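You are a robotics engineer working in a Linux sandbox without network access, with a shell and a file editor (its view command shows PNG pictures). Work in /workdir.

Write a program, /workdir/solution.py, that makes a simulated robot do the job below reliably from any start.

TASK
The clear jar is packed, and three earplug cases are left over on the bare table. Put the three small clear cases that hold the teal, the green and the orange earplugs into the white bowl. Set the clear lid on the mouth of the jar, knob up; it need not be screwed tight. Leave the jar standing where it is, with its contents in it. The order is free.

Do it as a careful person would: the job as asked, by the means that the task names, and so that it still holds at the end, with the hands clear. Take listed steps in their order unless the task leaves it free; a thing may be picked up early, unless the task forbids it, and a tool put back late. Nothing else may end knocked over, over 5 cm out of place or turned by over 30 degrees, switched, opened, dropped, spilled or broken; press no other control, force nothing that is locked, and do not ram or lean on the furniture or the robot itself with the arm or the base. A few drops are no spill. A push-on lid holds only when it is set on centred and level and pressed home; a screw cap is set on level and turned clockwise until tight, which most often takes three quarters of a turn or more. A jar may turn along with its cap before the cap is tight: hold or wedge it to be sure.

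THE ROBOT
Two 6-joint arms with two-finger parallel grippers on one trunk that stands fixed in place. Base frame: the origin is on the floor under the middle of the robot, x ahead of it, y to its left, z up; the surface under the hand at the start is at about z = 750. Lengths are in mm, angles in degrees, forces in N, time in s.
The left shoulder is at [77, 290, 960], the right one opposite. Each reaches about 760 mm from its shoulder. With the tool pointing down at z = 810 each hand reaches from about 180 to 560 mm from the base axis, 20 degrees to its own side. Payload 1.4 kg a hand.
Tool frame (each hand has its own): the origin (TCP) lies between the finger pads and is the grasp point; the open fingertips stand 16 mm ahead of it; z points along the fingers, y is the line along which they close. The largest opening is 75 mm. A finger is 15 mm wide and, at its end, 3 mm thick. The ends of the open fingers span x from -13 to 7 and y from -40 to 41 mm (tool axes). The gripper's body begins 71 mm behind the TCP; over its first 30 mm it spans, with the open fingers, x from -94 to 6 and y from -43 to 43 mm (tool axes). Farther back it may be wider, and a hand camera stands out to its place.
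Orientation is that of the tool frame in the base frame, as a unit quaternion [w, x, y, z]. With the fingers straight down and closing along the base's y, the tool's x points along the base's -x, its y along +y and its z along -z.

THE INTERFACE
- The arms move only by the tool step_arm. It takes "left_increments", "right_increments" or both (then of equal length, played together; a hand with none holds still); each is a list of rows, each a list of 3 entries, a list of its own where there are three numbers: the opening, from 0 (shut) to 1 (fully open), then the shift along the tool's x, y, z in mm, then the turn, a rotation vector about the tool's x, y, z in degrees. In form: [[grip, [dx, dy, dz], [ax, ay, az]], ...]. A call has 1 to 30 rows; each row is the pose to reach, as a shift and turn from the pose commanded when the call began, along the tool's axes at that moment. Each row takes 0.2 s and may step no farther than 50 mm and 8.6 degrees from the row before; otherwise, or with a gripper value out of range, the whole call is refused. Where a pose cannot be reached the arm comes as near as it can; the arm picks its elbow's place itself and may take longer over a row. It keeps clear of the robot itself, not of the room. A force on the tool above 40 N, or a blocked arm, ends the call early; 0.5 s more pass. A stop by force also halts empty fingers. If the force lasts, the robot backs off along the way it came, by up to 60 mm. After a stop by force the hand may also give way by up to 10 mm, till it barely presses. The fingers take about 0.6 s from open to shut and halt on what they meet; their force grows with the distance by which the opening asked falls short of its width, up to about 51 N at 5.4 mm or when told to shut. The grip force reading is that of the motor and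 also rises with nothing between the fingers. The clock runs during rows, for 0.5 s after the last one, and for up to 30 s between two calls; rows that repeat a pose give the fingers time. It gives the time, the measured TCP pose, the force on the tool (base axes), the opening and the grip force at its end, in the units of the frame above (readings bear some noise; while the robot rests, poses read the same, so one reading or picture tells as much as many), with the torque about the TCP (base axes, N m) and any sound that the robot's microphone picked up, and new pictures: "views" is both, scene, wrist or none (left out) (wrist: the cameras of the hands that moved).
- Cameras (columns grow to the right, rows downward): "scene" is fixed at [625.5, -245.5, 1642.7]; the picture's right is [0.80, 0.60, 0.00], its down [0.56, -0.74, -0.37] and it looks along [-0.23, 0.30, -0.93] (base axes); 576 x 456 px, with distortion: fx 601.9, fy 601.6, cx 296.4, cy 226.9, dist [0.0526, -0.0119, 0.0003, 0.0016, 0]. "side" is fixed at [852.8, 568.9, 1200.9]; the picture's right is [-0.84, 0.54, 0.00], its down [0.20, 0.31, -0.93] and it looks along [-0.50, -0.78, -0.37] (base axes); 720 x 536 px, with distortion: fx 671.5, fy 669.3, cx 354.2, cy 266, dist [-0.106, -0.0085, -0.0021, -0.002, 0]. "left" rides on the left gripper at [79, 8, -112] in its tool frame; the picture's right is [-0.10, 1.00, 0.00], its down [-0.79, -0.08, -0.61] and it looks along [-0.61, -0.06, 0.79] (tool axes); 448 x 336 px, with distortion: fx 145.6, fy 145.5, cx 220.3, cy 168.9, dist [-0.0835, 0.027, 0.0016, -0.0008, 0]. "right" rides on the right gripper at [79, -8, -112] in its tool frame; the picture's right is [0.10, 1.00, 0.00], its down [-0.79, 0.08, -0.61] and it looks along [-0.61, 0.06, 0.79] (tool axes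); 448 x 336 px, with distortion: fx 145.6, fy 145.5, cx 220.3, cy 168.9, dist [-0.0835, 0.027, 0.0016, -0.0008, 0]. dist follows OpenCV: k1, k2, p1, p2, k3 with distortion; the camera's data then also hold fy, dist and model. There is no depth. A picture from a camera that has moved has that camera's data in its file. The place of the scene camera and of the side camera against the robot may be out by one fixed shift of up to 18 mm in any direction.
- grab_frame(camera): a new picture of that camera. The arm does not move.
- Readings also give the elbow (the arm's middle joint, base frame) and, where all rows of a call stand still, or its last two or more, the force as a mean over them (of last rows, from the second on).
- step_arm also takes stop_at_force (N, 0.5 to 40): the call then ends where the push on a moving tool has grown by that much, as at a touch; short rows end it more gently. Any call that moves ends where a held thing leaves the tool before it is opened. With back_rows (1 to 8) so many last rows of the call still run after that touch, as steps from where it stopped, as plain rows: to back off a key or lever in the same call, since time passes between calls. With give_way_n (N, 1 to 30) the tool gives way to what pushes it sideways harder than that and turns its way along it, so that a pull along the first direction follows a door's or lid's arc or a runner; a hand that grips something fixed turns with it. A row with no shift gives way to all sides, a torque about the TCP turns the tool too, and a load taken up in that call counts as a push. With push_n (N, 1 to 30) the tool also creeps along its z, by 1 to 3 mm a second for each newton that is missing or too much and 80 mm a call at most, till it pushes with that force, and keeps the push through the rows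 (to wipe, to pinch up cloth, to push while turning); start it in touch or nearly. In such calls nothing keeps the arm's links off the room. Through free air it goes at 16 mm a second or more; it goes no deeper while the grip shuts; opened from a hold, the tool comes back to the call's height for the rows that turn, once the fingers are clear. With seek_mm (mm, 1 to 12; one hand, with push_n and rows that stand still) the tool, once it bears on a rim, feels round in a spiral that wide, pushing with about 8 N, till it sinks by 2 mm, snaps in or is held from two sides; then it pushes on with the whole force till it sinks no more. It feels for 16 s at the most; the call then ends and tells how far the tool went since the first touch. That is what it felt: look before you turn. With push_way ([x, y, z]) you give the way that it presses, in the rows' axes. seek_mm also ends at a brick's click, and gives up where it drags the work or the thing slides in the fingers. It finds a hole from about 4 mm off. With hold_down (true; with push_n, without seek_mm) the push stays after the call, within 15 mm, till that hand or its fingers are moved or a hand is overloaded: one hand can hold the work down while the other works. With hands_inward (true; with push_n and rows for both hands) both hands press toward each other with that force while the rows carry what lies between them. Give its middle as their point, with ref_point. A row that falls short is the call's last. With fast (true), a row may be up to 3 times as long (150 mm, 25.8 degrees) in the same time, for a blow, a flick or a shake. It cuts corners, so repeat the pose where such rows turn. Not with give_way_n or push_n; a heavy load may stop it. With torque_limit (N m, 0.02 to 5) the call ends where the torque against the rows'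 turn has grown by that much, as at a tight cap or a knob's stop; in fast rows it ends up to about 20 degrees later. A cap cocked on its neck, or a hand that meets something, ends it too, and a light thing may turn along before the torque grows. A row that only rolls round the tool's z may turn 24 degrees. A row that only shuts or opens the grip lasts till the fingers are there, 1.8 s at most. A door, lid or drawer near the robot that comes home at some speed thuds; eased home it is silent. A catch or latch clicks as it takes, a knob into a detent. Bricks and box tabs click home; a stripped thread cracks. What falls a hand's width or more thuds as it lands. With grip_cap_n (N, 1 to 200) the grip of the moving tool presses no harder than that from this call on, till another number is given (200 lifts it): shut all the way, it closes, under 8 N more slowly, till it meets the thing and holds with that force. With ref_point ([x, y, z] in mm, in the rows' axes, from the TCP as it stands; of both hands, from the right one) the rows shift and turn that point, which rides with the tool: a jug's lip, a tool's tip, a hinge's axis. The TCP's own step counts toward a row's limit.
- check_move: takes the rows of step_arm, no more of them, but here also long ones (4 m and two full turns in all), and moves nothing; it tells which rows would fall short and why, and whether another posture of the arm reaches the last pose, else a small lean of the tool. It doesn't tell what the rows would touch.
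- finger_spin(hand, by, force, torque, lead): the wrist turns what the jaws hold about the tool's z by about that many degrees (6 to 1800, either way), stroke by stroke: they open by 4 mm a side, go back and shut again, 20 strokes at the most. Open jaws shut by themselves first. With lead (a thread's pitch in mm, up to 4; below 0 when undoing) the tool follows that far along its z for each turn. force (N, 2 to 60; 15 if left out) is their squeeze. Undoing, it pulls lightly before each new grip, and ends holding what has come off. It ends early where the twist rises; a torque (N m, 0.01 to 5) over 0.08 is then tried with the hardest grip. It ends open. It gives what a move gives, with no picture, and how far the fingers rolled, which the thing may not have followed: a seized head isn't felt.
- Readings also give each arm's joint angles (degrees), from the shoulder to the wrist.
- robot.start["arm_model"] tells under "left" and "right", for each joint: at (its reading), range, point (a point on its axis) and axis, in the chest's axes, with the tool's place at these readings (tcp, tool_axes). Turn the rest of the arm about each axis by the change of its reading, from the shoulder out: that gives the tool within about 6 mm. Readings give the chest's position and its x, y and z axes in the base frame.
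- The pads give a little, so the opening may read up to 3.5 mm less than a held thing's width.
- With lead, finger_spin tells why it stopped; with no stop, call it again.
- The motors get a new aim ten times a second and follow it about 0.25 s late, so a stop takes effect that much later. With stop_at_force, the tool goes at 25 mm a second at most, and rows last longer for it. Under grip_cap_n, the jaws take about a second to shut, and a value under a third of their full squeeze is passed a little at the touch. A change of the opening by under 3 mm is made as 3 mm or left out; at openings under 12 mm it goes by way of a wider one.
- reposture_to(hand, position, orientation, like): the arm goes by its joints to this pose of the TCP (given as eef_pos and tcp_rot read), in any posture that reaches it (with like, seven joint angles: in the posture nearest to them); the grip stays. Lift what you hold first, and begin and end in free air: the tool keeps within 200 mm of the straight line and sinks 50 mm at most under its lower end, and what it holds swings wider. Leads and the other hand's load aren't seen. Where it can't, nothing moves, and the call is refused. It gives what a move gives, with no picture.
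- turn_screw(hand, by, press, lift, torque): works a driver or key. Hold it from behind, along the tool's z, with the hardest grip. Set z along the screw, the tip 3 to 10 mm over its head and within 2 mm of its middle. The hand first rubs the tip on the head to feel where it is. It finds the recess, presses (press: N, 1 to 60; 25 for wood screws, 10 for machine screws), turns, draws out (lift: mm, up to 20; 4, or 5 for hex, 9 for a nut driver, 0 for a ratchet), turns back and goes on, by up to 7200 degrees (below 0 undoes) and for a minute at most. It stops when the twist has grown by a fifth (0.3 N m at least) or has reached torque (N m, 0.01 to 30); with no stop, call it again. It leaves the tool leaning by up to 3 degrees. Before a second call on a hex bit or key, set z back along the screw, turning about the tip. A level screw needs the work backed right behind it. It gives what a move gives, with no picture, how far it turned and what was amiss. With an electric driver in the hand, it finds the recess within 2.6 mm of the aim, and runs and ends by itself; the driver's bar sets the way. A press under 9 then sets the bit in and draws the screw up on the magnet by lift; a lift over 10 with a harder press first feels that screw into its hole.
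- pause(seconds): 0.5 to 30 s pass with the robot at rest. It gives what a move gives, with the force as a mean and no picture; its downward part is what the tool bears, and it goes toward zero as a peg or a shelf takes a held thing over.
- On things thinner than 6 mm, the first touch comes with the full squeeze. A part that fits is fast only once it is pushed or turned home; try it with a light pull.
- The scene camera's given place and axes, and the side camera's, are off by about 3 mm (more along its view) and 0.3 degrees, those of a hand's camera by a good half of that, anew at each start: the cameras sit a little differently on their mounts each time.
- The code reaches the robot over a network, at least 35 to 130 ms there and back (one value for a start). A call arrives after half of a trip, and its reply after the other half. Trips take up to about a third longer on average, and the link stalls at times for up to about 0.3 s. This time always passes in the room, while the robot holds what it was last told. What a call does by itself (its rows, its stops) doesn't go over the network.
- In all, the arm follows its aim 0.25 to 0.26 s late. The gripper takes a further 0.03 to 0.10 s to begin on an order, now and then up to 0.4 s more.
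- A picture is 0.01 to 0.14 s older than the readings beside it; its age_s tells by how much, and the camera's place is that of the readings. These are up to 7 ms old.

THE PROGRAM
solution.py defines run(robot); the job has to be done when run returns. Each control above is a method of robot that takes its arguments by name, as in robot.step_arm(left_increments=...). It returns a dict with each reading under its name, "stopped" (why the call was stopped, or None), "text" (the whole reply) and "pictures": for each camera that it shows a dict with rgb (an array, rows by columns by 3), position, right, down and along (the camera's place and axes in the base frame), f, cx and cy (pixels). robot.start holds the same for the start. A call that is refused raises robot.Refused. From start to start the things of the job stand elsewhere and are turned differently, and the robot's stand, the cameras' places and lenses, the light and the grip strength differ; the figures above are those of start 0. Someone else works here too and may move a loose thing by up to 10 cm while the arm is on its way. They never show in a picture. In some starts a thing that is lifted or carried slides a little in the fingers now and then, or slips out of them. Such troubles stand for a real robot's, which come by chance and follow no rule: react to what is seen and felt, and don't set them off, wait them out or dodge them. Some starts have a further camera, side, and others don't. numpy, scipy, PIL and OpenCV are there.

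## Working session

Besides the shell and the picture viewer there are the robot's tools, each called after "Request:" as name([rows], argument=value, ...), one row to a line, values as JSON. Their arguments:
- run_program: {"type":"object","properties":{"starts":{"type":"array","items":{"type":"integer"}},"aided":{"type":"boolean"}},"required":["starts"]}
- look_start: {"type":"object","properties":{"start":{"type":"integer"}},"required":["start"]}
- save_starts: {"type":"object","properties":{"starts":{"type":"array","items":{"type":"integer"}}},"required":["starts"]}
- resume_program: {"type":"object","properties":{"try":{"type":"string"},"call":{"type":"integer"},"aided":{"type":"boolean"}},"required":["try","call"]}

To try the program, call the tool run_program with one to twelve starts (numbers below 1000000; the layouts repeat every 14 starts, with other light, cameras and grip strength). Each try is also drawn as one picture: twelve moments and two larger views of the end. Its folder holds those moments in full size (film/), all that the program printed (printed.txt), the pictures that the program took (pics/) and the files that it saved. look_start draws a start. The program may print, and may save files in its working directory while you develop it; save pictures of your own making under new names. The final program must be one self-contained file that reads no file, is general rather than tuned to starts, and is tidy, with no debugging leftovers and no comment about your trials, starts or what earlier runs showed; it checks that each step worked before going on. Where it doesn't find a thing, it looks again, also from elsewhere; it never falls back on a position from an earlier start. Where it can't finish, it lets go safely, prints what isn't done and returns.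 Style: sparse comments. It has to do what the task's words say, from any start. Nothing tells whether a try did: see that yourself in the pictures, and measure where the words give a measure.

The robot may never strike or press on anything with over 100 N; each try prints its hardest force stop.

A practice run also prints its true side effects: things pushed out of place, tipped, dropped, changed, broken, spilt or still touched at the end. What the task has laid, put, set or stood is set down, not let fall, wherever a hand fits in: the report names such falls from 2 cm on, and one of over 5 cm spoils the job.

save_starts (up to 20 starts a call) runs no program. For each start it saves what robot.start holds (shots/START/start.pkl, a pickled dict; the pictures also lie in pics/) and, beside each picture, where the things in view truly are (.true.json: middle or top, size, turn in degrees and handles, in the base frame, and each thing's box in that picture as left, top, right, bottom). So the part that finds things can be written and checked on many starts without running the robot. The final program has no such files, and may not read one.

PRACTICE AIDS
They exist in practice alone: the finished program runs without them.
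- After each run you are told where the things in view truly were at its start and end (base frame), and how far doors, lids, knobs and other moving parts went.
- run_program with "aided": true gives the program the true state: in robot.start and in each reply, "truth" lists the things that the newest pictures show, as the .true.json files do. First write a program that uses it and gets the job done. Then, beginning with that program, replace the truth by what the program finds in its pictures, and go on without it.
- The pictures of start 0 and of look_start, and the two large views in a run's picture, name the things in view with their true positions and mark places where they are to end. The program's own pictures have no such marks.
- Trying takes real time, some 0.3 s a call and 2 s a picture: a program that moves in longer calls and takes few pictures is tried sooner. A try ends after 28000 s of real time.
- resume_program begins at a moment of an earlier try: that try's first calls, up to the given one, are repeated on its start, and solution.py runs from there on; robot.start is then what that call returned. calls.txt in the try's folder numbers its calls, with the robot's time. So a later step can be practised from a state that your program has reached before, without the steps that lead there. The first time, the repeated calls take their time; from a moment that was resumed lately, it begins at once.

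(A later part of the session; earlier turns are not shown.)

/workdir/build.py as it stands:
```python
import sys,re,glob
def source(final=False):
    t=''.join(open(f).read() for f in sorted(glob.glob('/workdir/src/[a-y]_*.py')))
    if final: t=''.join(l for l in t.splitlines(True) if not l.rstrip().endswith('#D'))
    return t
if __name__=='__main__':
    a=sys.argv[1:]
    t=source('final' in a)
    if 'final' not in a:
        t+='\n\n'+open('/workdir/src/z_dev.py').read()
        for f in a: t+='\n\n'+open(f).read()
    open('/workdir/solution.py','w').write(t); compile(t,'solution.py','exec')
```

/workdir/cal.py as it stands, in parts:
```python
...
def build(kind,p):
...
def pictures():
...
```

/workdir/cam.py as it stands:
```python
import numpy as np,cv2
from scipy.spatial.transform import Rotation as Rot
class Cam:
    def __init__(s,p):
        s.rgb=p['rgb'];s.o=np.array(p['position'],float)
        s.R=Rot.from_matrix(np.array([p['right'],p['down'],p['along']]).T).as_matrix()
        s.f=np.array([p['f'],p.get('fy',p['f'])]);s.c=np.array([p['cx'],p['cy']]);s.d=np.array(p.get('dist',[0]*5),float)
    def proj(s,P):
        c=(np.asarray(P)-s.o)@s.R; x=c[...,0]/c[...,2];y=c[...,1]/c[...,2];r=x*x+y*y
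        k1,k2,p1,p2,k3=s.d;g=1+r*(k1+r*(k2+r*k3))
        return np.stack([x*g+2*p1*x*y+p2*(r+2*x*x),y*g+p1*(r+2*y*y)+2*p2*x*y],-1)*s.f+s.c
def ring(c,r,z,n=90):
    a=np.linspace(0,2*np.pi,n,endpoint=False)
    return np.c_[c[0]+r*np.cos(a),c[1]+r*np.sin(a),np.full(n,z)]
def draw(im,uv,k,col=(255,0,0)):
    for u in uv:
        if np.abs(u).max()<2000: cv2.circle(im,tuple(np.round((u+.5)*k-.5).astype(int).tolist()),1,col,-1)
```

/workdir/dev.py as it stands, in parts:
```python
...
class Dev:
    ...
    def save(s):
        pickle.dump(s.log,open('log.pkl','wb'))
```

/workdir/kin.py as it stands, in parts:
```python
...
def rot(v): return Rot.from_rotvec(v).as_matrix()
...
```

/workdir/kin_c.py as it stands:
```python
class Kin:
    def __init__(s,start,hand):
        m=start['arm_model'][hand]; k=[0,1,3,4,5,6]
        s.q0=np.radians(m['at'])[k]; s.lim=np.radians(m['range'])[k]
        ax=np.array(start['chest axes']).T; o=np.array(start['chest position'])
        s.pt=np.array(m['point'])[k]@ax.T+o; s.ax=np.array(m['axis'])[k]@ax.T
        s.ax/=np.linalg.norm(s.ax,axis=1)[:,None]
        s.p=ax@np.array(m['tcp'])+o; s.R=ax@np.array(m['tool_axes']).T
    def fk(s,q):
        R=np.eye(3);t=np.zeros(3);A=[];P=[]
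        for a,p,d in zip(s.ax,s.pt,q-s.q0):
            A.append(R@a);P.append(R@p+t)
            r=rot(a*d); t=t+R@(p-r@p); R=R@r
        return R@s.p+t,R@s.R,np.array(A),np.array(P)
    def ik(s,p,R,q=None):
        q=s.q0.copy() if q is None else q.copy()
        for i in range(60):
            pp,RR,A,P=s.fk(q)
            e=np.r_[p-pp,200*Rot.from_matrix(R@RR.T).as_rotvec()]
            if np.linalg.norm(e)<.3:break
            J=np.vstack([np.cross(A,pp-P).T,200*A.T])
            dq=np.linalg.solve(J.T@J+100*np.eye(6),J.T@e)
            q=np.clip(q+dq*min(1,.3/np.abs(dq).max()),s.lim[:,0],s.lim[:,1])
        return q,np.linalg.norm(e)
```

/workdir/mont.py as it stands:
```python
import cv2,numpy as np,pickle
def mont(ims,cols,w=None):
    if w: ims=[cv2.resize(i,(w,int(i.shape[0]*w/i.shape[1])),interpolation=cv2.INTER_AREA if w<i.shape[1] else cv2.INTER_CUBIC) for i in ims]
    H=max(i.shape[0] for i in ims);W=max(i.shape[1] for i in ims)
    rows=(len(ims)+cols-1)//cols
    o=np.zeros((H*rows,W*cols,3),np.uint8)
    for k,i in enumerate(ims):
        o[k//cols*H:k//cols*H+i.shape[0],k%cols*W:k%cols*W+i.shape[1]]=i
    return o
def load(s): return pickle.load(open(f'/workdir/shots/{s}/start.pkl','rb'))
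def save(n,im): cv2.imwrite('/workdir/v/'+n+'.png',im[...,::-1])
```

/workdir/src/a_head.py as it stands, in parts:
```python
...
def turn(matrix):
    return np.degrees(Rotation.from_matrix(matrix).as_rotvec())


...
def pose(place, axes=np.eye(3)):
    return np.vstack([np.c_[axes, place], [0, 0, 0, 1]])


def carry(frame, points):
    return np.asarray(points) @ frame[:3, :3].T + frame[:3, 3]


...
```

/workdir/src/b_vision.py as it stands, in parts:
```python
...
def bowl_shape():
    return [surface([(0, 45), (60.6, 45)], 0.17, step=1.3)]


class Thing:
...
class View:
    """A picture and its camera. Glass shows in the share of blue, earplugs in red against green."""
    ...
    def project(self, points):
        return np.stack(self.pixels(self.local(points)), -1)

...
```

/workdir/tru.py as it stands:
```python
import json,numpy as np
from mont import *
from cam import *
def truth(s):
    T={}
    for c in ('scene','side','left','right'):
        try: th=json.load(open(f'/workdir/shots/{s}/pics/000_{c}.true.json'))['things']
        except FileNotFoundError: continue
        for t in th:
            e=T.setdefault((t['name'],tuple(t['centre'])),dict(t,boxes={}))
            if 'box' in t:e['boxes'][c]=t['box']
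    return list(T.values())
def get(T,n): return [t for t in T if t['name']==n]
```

View /workdir/v/a.png

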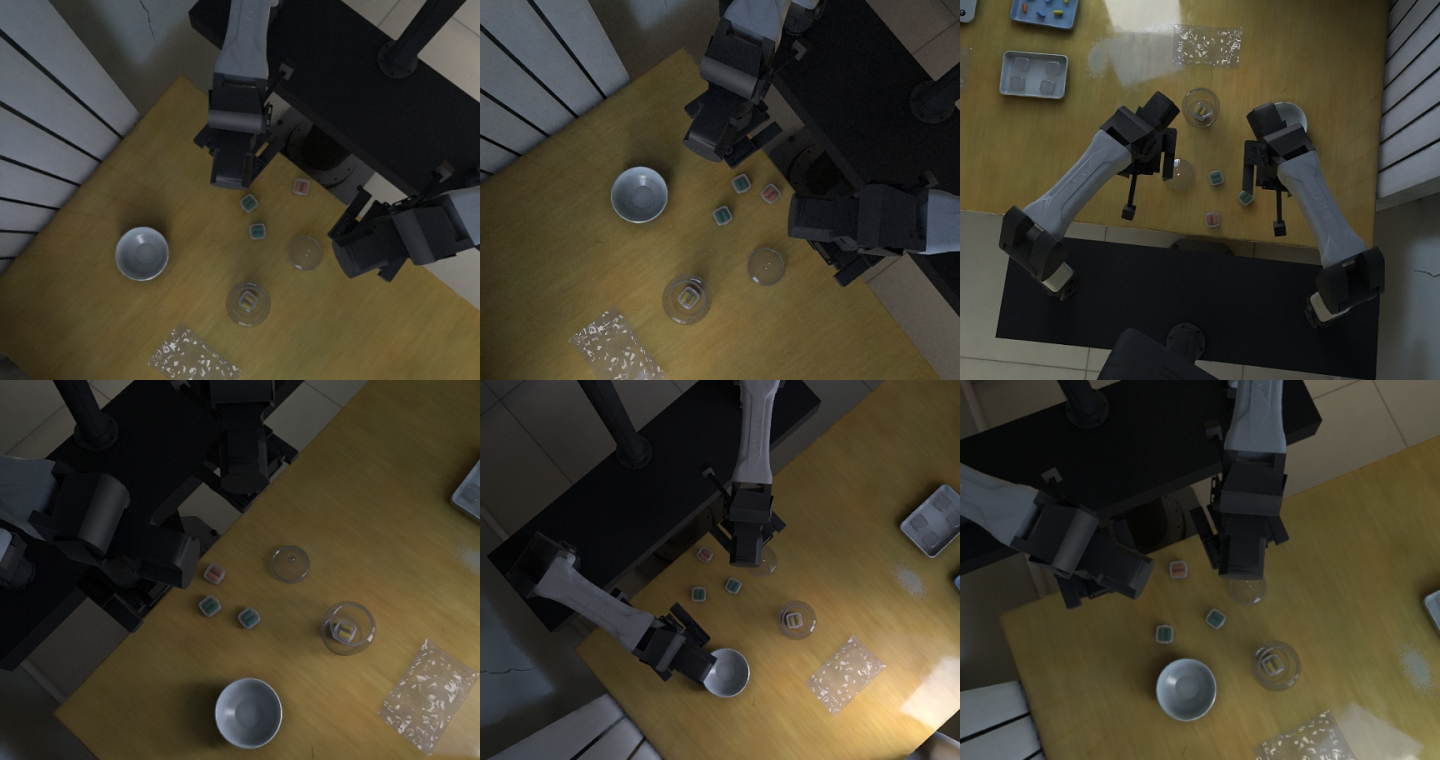

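```bash
cd /workdir; cat > t2.py <<'E'
from cal import *
import kin
from scipy.spatial.transform import Rotation as Rot
g={'np':np,'Rot':Rot,'rot':lambda v:Rot.from_rotvec(v).as_matrix()};exec(open('kin_c.py').read(),g)
E=pictures();X=pickle.load(open('X.pkl','rb'))
np.set_printoptions(precision=1,suppress=True,linewidth=200,formatter={'float':lambda x:'%5.1f'%x})
for e,(x,sc) in zip(E,X):
    h=e['c']
    if h not in('left','right') or e['s'] not in(0,2,3,8):continue
    K=g['Kin'](load(e['s']),h);r=e['r'];q=r[h+'_tcp_rot'];R=Rotation.from_quat([*q[1:],q[0]]).as_matrix();p=np.array(r[h+'_eef_pos'])
    q0=K.ik(p,R,np.radians(r[h+'_joint angles'])[[0,1,3,4,5,6]])[0]
    Rt=rot(x[3:]).T@R;pt=p-rot(x[3:]).T@x[:3]
    q1=K.ik(pt,Rt,q0)[0]
    print(e['s'],h[0],'%-8s'%e['tag'],pt-p,turn(Rt@R.T),np.degrees(q1-q0),np.degrees(q0).round().astype(int))
E
python t2.py
```

```text
0 r case_hi  [  1.0  -3.0  -3.2] [ -2.5  -0.9   3.2] [  0.6   0.7  -0.3   0.6   2.1  -2.9] [ 42  56  49  67  91 -24]
0 r case_lo  [  1.4  -2.5  -2.0] [ -3.0  -1.4   3.1] [  0.8   0.9  -0.8   0.9   2.8  -2.7] [ 42  56  59  56  91 -24]
0 r case_hi  [  0.1  -1.8  -3.2] [ -1.9  -0.9   3.3] [  0.8   0.0   0.7  -0.6   2.1  -2.4] [29 51 58 72 90  0]
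0 r case_lo  [  2.6   1.7  -0.3] [ -3.3   0.8   3.7] [  1.2   3.6  -6.1   4.8   2.5  -2.4] [29 52 68 61 90  0]
0 r case_hi  [  0.2  -6.5  -8.7] [ -1.8  -3.0   3.5] [  0.8  -1.3   3.7  -3.6   3.3  -2.8] [40 40 75 65 90 61]
0 r case_lo  [  3.9  -4.4  -4.6] [ -3.0  -0.5   3.5] [  0.4   2.3  -3.1   2.4   2.6  -3.0] [40 45 81 55 90 61]
0 r bowl     [ -2.0   2.1  -3.5] [ -3.3   0.9   2.3] [  0.9   1.2  -2.3   2.8   1.3  -3.0] [15 49 73 19 89  2]
0 l lid_hi   [  0.3   7.7  -9.3] [  2.1   3.4  -0.8] [ -1.1   2.3  -2.9   4.5  -0.8  -1.8] [ 24  17 119   2  90   1]
0 l lid_lo   [ -0.3   7.6  -9.5] [  1.9   3.7  -0.6] [ -1.1   2.1  -3.2   5.2  -0.9  -1.5] [ 24  22 126 -10  90   0]
0 l jar_hi   [ -1.3   6.1 -13.0] [  2.3   3.2  -0.5] [ -0.4   4.9  -8.0   6.9   0.1  -1.2] [24 54 42 42 90  0]
0 l jar_lo   [ -1.4   5.3 -11.0] [  2.4   3.0  -0.5] [ -0.2   3.8  -6.4   6.3   0.3  -1.2] [24 53 53 32 90  0]
2 r case_hi  [  4.6 -17.9  -5.6] [ -3.5   4.3  -5.4] [ -2.1   4.6  -7.1   7.9   0.3   3.2] [38 53 53 69 89 54]
2 r case_lo  [  6.5 -17.9  -4.0] [ -3.8   4.6  -5.2] [ -2.3   5.2  -8.6   9.4   0.2   3.0] [40 55 61 58 90 54]
2 r case_hi  [ -0.4 -13.2  -6.2] [ -3.0   2.7  -5.1] [ -1.2   2.3  -2.7   4.2   1.1   3.9] [33 54 52 71 90 44]
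2 r case_lo  [  2.9 -12.8  -3.7] [ -2.8   4.1  -4.9] [ -1.7   4.8  -7.6   7.8   0.3   3.3] [31 56 60 62 90 44]
2 r case_hi  [  1.3 -22.1  -8.1] [ -4.8  -0.2  -5.8] [ -1.1  -0.4   3.5   1.1   2.5   4.8] [ 61  54  40  84  91 -27]
2 r case_lo  [ -0.3 -22.4  -8.6] [ -5.1  -0.3  -5.8] [ -0.8  -0.6   3.9   1.0   2.8   5.0] [ 61  54  40  84  90 -27]
2 r bowl     [ -0.9  -4.4 -19.2] [  2.3   6.5  -1.2] [ -1.2   4.5  -7.7   8.6  -2.6   3.1] [18 56 68  3 90  2]
2 l lid_hi   [ -2.2  -1.8   3.6] [  2.5  -1.3  -1.6] [  1.3  -1.0   0.6  -0.0   2.1  -1.9] [ 18  15 119   8  89  -1]
2 l lid_lo   [ -2.6   0.5   3.6] [  2.7  -2.1  -1.4] [  1.2  -1.4   1.7  -1.4   2.4  -2.1] [ 18  21 126  -5  89  -1]
2 l jar_hi   [ -4.1  -1.0   1.7] [  2.8  -1.6  -1.3] [  1.1  -2.3   4.1  -2.4   2.4  -2.2] [19 52 45 46 90  0]
2 l jar_lo   [ -4.3  -2.5   0.4] [  2.9  -1.5  -1.5] [  1.2  -1.6   2.9  -1.8   2.3  -2.2] [19 51 55 36 90  0]
3 r case_hi  [ -1.9   8.1  -1.1] [  1.6  -4.7   1.3] [  1.4  -5.0   8.8  -8.7   1.3   0.0] [33 50 56 73 90 67]
3 r case_hi  [ -0.1  10.9   2.9] [  1.1  -2.6   2.1] [  1.7  -1.5   1.6  -2.8   0.7  -0.5] [ 37  26  96  57  90 -69]
3 r case_lo  [ -3.3   9.9  -1.5] [  2.1  -3.6   1.6] [  1.8  -2.6   4.6  -6.1   0.6   0.2] [ 37  32 103  45  90 -69]
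3 r case_hi  [ -5.1  12.5  -0.8] [  2.3  -3.1   1.8] [  2.4  -2.2   3.0  -4.6   0.9   0.5] [ 48  26  96  57  90 -19]
3 r case_lo  [ -4.9  14.3  -4.5] [  1.7  -4.2   1.5] [  3.1  -1.3   3.0  -5.5   2.2   1.5] [ 49  32 103  45  90 -19]
3 r bowl     [  0.6   9.0   7.3] [ -0.2  -4.4   2.0] [  1.2  -4.1   7.5  -7.3   0.9  -1.7] [20 49 46 48 87 -5]
3 l lid_hi   [ -2.7   8.1  -4.6] [  1.6   3.0   0.3] [ -0.9   1.7  -2.0   3.7  -0.2  -0.6] [ 27  17 112  25  91   2]
3 l lid_lo   [ -1.1   8.3  -4.9] [  1.7   3.6   0.1] [ -1.1   2.2  -3.1   4.8  -0.5  -0.9] [ 27  22 119  14  91   2]
3 l jar_hi   [ -5.9   5.1  -4.4] [  1.9   3.2   0.2] [ -0.1   3.6  -6.6   6.6   0.4  -0.1] [26 50 44 61 90  0]
3 l jar_lo   [ -4.3   6.0  -5.0] [  1.7   3.4   0.1] [ -0.3   3.1  -5.3   6.0   0.0  -0.2] [26 48 56 50 90  0]
8 r case_hi  [  1.9  -7.6  -4.4] [ -0.9   1.5  -1.2] [ -0.9   1.2  -1.1   1.7  -0.2   0.3] [42 51 57 59 90 15]
8 r case_hi  [  5.9  -5.5  -2.6] [ -0.0   2.6  -0.6] [ -1.5   3.2  -4.4   3.5  -1.1  -0.9] [29 41 73 67 90 57]
8 r case_lo  [  6.0  -6.7  -3.3] [  0.2   2.2  -0.9] [ -1.7   2.4  -3.0   2.4  -1.3  -0.9] [31 44 81 56 90 56]
8 r case_hi  [  2.0  -7.6  -3.2] [ -1.2   0.7  -1.3] [ -0.9   0.5   0.2   0.7   0.1   0.4] [ 55  40  74  67  89 -15]
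8 r case_lo  [  2.4  -4.8  -5.1] [ -1.9   0.5  -1.7] [ -0.5   1.8  -1.5   1.6   0.7   1.2] [ 55  43  82  56  90 -15]
8 r bowl     [ -0.8  -4.8  -3.0] [ -0.2   1.5  -1.0] [ -0.6   0.9  -1.2   1.7  -0.2   0.6] [26 47 69 41 90  0]
8 l lid_hi   [ -1.2   6.3  -2.1] [  2.1   1.4  -0.3] [ -0.3   0.9  -1.3   2.3   1.0  -1.2] [ 21  12 119  21  92   4]
8 l lid_lo   [  2.2   8.0  -4.1] [  1.4   2.2  -1.1] [ -1.3   1.9  -2.4   3.0  -0.6  -2.4] [ 21  17 127   9  92   4]
8 l jar_hi   [  0.1   3.3  -3.9] [  1.6   2.4  -1.1] [ -0.1   4.4  -7.8   6.1   0.3  -1.5] [16 48 47 57 90  0]
8 l jar_lo   [ -0.4   4.3  -5.6] [  1.5   2.2  -1.1] [ -0.3   2.8  -4.4   4.1   0.1  -1.6] [16 47 58 47 90  0]
```

```bash
cd /workdir; grep -h "err" runs/003_start0/out.txt | cut -c1-170 | head -34; echo; grep -h "err" runs/003_start8/out.txt | cut -c1-170 | head -34
```

```text
   err 0 [-20.9 -28.4  -9.7] e [1.47, 12.58, -7.52, 0.27, -0.19, -4.66] lag [1.24, 15.23, -30.73, 13.77, -0.29, -4.86]
   err 0 [-17.4 -23.1   3.9] e [1.11, 10.77, -9.17, -3.69, -0.23, -4.76] lag [1.03, 11.05, -19.34, 8.49, -0.39, -4.84]
   err 1 [-24.9 -17.7   4.1] e [0.91, 10.37, -19.04, 8.87, -0.27, -4.74] lag [0.95, 11.03, -19.31, 8.56, -0.56, -4.84]
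   err 2 [-20.8 -23.6   3.4] e [-0.11, 10.35, -18.92, 8.25, -0.15, -4.78] lag [0.69, 11.03, -19.41, 8.57, -0.41, -4.64]
   err 3 [-23.6 -22.7   3.4] e [0.78, 10.27, -18.93, 8.13, 0.1, -4.47] lag [1.08, 11.04, -19.41, 8.17, -0.05, -4.64]
   err 0 [-26.6 -22.6  -3.9] e [1.45, 12.18, -9.19, -3.2, 0.17, -3.65] lag [1.33, 13.26, -24.93, 10.83, 0.22, -4.0]
   err 0 [-26.3 -22.5   6.4] e [1.23, 12.4, -10.68, -2.64, 0.12, -3.86] lag [1.43, 12.35, -20.85, 9.09, 0.22, -4.0]
   err 1 [-33.2 -16.9   4.9] e [1.23, 11.67, -20.54, 9.48, 0.08, -3.97] lag [1.56, 12.15, -20.95, 9.19, 0.4, -4.2]
   err 2 [-33.9 -15.3   5.1] e [0.16, 11.34, -20.45, 8.81, 0.2, -3.98] lag [1.43, 12.15, -20.95, 9.29, 0.5, -4.1]
   err 3 [-30.1 -24.8   4.7] e [-0.11, 11.39, -20.48, 8.87, 0.06, -4.14] lag [1.19, 12.05, -20.95, 8.99, 0.56, -4.1]
   err 0 [-20.1 -17.1   2. ] e [0.68, 7.83, 0.27, -9.29, 0.51, -4.52] lag [0.61, 8.22, -12.34, 4.47, 0.62, -4.72]
   err 0 [-18.4 -14.2   6.6] e [0.43, 10.95, -4.98, -6.2, 0.43, -4.65] lag [0.41, 7.46, -11.27, 3.87, 0.62, -4.82]
   err 1 [-22.3 -15.7   4.4] e [0.27, 6.82, -10.89, 4.19, 0.4, -4.71] lag [0.48, 7.54, -11.92, 4.47, 0.72, -5.02]
   err 2 [-22.2 -15.8   4.4] e [0.03, 6.79, -11.42, 3.99, 0.23, -4.95] lag [0.5, 7.54, -11.92, 4.46, 0.94, -5.02]
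   err 3 [-22.3 -16.3   4.2] e [0.04, 6.79, -11.41, 3.99, 0.23, -4.93] lag [0.55, 7.54, -11.92, 4.36, 1.07, -5.02]
   err 0 [-33.  -41.9   7.1] e [2.76, 16.26, -14.65, -2.37, -1.65, -2.55] lag [2.82, 13.93, -23.68, 10.13, -1.62, -2.59]
   err 1 [-36.  -38.7   4. ] e [2.75, 13.21, -23.32, 10.47, -1.43, -2.47] lag [2.82, 13.63, -23.58, 10.23, -1.85, -2.39]
   err 2 [-36.3 -38.2   3.4] e [2.68, 12.98, -23.3, 10.0, -0.32, -2.36] lag [2.72, 13.63, -23.58, 10.23, -2.18, -2.49]
   err 3 [-36.1 -36.4   3.3] e [2.62, 12.87, -23.17, 9.84, -0.35, -2.42] lag [2.92, 13.43, -23.38, 10.24, -1.52, -2.39]
   err 0 [-0.5  0.4 -1.6] e [0.57, 7.14, 10.96, -18.46, 0.09, 0.08] lag [0.11, 0.58, 0.15, -0.13, 0.06, -0.01]
   err 0 [ 0.4  0.1 -1.2] e [0.05, 5.52, 6.72, -12.32, -0.0, -0.14] lag [0.15, 0.41, 0.42, -0.24, 0.06, -0.2]
   err 1 [-1.6  1.1 -1.8] e [0.03, -0.24, -0.02, 0.28, 0.01, -0.03] lag [0.18, -0.79, 0.3, -0.12, -0.04, -0.24]
   err 2 [-0.   0.6  0.8] e [0.04, -0.09, -0.12, -0.26, -0.01, -0.05] lag [0.23, -0.62, -0.28, -0.48, 0.06, 0.02]
   err 0 [-1.1  2.  -3.5] e [-0.21, 43.33, -65.93, 21.96, -0.22, -0.09] lag [-0.05, 1.37, -2.37, 1.63, -0.12, 0.0]
   err 1 [ -5.8   1.8 -12.8] e [0.11, 1.0, -2.67, 1.76, -0.02, 0.2] lag [-0.01, 0.42, -0.05, 0.23, -0.14, 0.1]
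   err 2 [-0.9  1.4 -5.7] e [-0.06, -0.97, 0.04, -1.51, 0.03, 0.05] lag [-0.05, -0.73, -0.93, 0.1, -0.11, 0.15]
   err 3 [-0.3 -0.3  3.6] e [0.06, -0.18, -0.66, 0.21, -0.09, -0.02] lag [0.09, -0.68, -0.25, 0.11, -0.2, 0.03]
   err 0 [-2.1  0.8 -4.5] e [-0.02, -0.44, 10.62, -9.91, 0.04, -0.08] lag [0.07, -0.66, -0.43, -0.05, -0.16, -0.1]
   err 1 [-2.2  0.5 -4.6] e [-0.01, 0.1, -0.97, 0.39, -0.01, 0.02] lag [0.06, 0.59, -1.07, 0.42, -0.17, -0.08]
   err 2 [ 0.6 -0.5  2.8] e [-0.04, -0.03, -0.71, 0.15, -0.0, -0.01] lag [0.02, 0.61, -0.58, 0.22, -0.07, -0.09]
   err 3 [ 0.1  0.5 -2.5] e [0.0, 0.12, 0.26, -0.1, 0.1, 0.05] lag [0.02, 0.44, 0.25, -0.08, 0.12, -0.04]

   err 0 [-30.7 -44.6  -8.5] e [1.67, 5.74, 5.09, -11.32, 0.11, -2.08] lag [1.66, 17.7, -33.27, 14.0, 0.14, -2.3]
   err 0 [-30.  -36.    5.9] e [2.14, 12.44, -7.85, -6.51, -0.41, -0.52] lag [2.22, 13.01, -20.91, 6.99, -0.32, -0.82]
   err 0 [-30.1 -35.6  10.5] e [2.14, 14.92, -11.57, -4.08, -0.11, -0.63] lag [2.22, 12.33, -19.33, 6.69, -0.22, -0.82]
   err 1 [-35.  -37.6   8.3] e [2.09, 11.56, -18.76, 6.77, -0.1, -0.68] lag [2.11, 12.14, -19.47, 6.57, -0.32, -1.29]
   err 2 [-43.6 -25.    8.9] e [1.98, 11.56, -19.41, 6.44, -0.14, -0.56] lag [2.09, 12.24, -19.55, 6.68, -0.06, -1.55]
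   err 3 [-43.5 -25.3   8.7] e [0.03, 11.51, -19.24, 6.32, 0.37, -0.15] lag [2.12, 12.15, -19.38, 6.57, 0.32, -1.59]
   err 0 [-25.8 -30.7   7.9] e [0.17, 9.56, -2.18, -9.31, 0.46, -3.6] lag [0.1, 10.24, -15.3, 4.01, 0.62, -3.34]
   err 0 [-27.1 -29.8  10.7] e [0.03, 12.73, -6.96, -6.83, 0.5, -3.17] lag [-0.07, 10.11, -14.97, 4.3, 0.62, -3.44]
   err 1 [-28.2 -34.7   9. ] e [-0.19, 9.51, -14.85, 4.76, 0.45, -3.4] lag [-0.14, 10.21, -15.65, 4.71, 0.97, -3.44]
   err 2 [-27.9 -34.9   9.2] e [0.05, 9.52, -15.45, 4.48, 0.41, -3.3] lag [-0.09, 10.21, -15.65, 4.8, 1.08, -3.44]
   err 3 [-27.7 -35.2   9. ] e [0.01, 9.56, -15.47, 4.49, 0.15, -3.36] lag [-0.08, 10.11, -15.65, 4.7, 1.03, -3.44]
   err 0 [-29.9 -42.1   8.9] e [2.71, 16.02, -13.44, -3.66, -0.19, -0.02] lag [2.63, 14.81, -24.36, 8.92, -0.32, -0.42]
   err 1 [-31.7 -43.    6.5] e [2.45, 14.18, -24.14, 9.34, -0.3, -0.37] lag [2.63, 14.81, -24.75, 9.61, -0.42, -0.59]
   err 2 [-32.2 -43.6   5.8] e [2.56, 14.16, -24.57, 9.4, 0.11, -0.11] lag [2.73, 14.7, -24.73, 9.5, 0.02, -0.7]
   err 3 [-32.3 -43.9   5.2] e [2.53, 14.14, -24.67, 9.35, -0.12, -0.21] lag [2.73, 14.7, -24.73, 9.4, -0.12, -0.7]
   err 0 [-0.5  1.1  0.3] e [0.39, 6.3, 11.84, -18.2, 0.54, -0.24] lag [0.3, 0.88, 0.24, -0.54, 0.15, -0.09]
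   err 0 [-0.1  1.3 -0.4] e [0.3, 4.86, 7.94, -12.86, 0.12, 0.12] lag [0.35, 0.69, 0.3, -0.41, 0.32, 0.34]
   err 1 [-0.4  0.6 -0.3] e [0.23, -0.05, 0.02, -0.13, 0.14, 0.16] lag [0.48, 0.61, 0.31, -0.51, 0.46, 0.39]
   err 0 [-0.6  0.9 -0.9] e [-4.66, 40.78, -59.16, 17.41, -2.07, -3.98] lag [-0.1, 1.09, -1.18, 0.85, -0.52, -0.4]
   err 1 [ 0.9 -0.2  0.1] e [-0.0, 0.52, -1.16, 0.75, -0.3, -0.19] lag [-0.11, 0.83, -0.78, 0.78, -0.33, -0.39]
   err 0 [-1.1  0.5 -7. ] e [0.01, -1.16, 11.2, -10.0, -0.06, -0.24] lag [-0.1, -1.17, -0.13, 0.06, -0.12, -0.1]
   err 1 [-0.9  0.5  0.2] e [0.01, -0.54, -0.44, 0.33, -0.02, -0.03] lag [-0.09, -1.0, -0.78, 0.57, -0.04, -0.13]
```

```bash
cd /workdir; cat > t3.py <<'E'
import build,pickle
exec(build.source())
from tru import *
ims=[]
prof=[(27,0),(34,3),(42,11),(50,23),(56,35),(60,46)]
for s in (9,12,6,17):
    d=load(s);T=truth(s);v=View(d['pictures']['side']);b=get(T,'bowl')[0]
    t=Thing('bowl',bowl_shape(),60,46)
    k,f=fit([v],t,pose([*b['centre'][:2],750]),[9,9,.01,.01,.01,20],(4,3,2,2,1.3))
    c=v.project(f[:3,3]+20*UP);h=65;o=(c-h).astype(int)
    im=cv2.resize(np.pad(v.rgb,((100,100),(100,100),(0,0)))[o[1]+100:o[1]+100+2*h,o[0]+100:o[0]+100+2*h],None,fx=4,fy=4,interpolation=cv2.INTER_CUBIC)
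    im=np.clip(im*(200/np.percentile(im,98)),0,255).astype(np.uint8)
    for r,z in prof:
        for p in v.project(carry(f,[r*way(a)+z*UP for a in range(0,360,6)])):
            cv2.circle(im,tuple(((p-o+.5)*4-.5).round().astype(int).tolist()),0,(255,0,0),-1)
    ims.append(im)
for t,c,r in pickle.load(open('runs/003_start8/pics.pkl','rb'))[1]:
    if t in('bowl','lid_lo') and c!='side': ims.append(cv2.resize(r['pictures'][c]['rgb'][20:230,115:325],(520,520),interpolation=cv2.INTER_CUBIC))
save('a',mont(ims,3))
E
python t3.py
```

```text
(no output)
```

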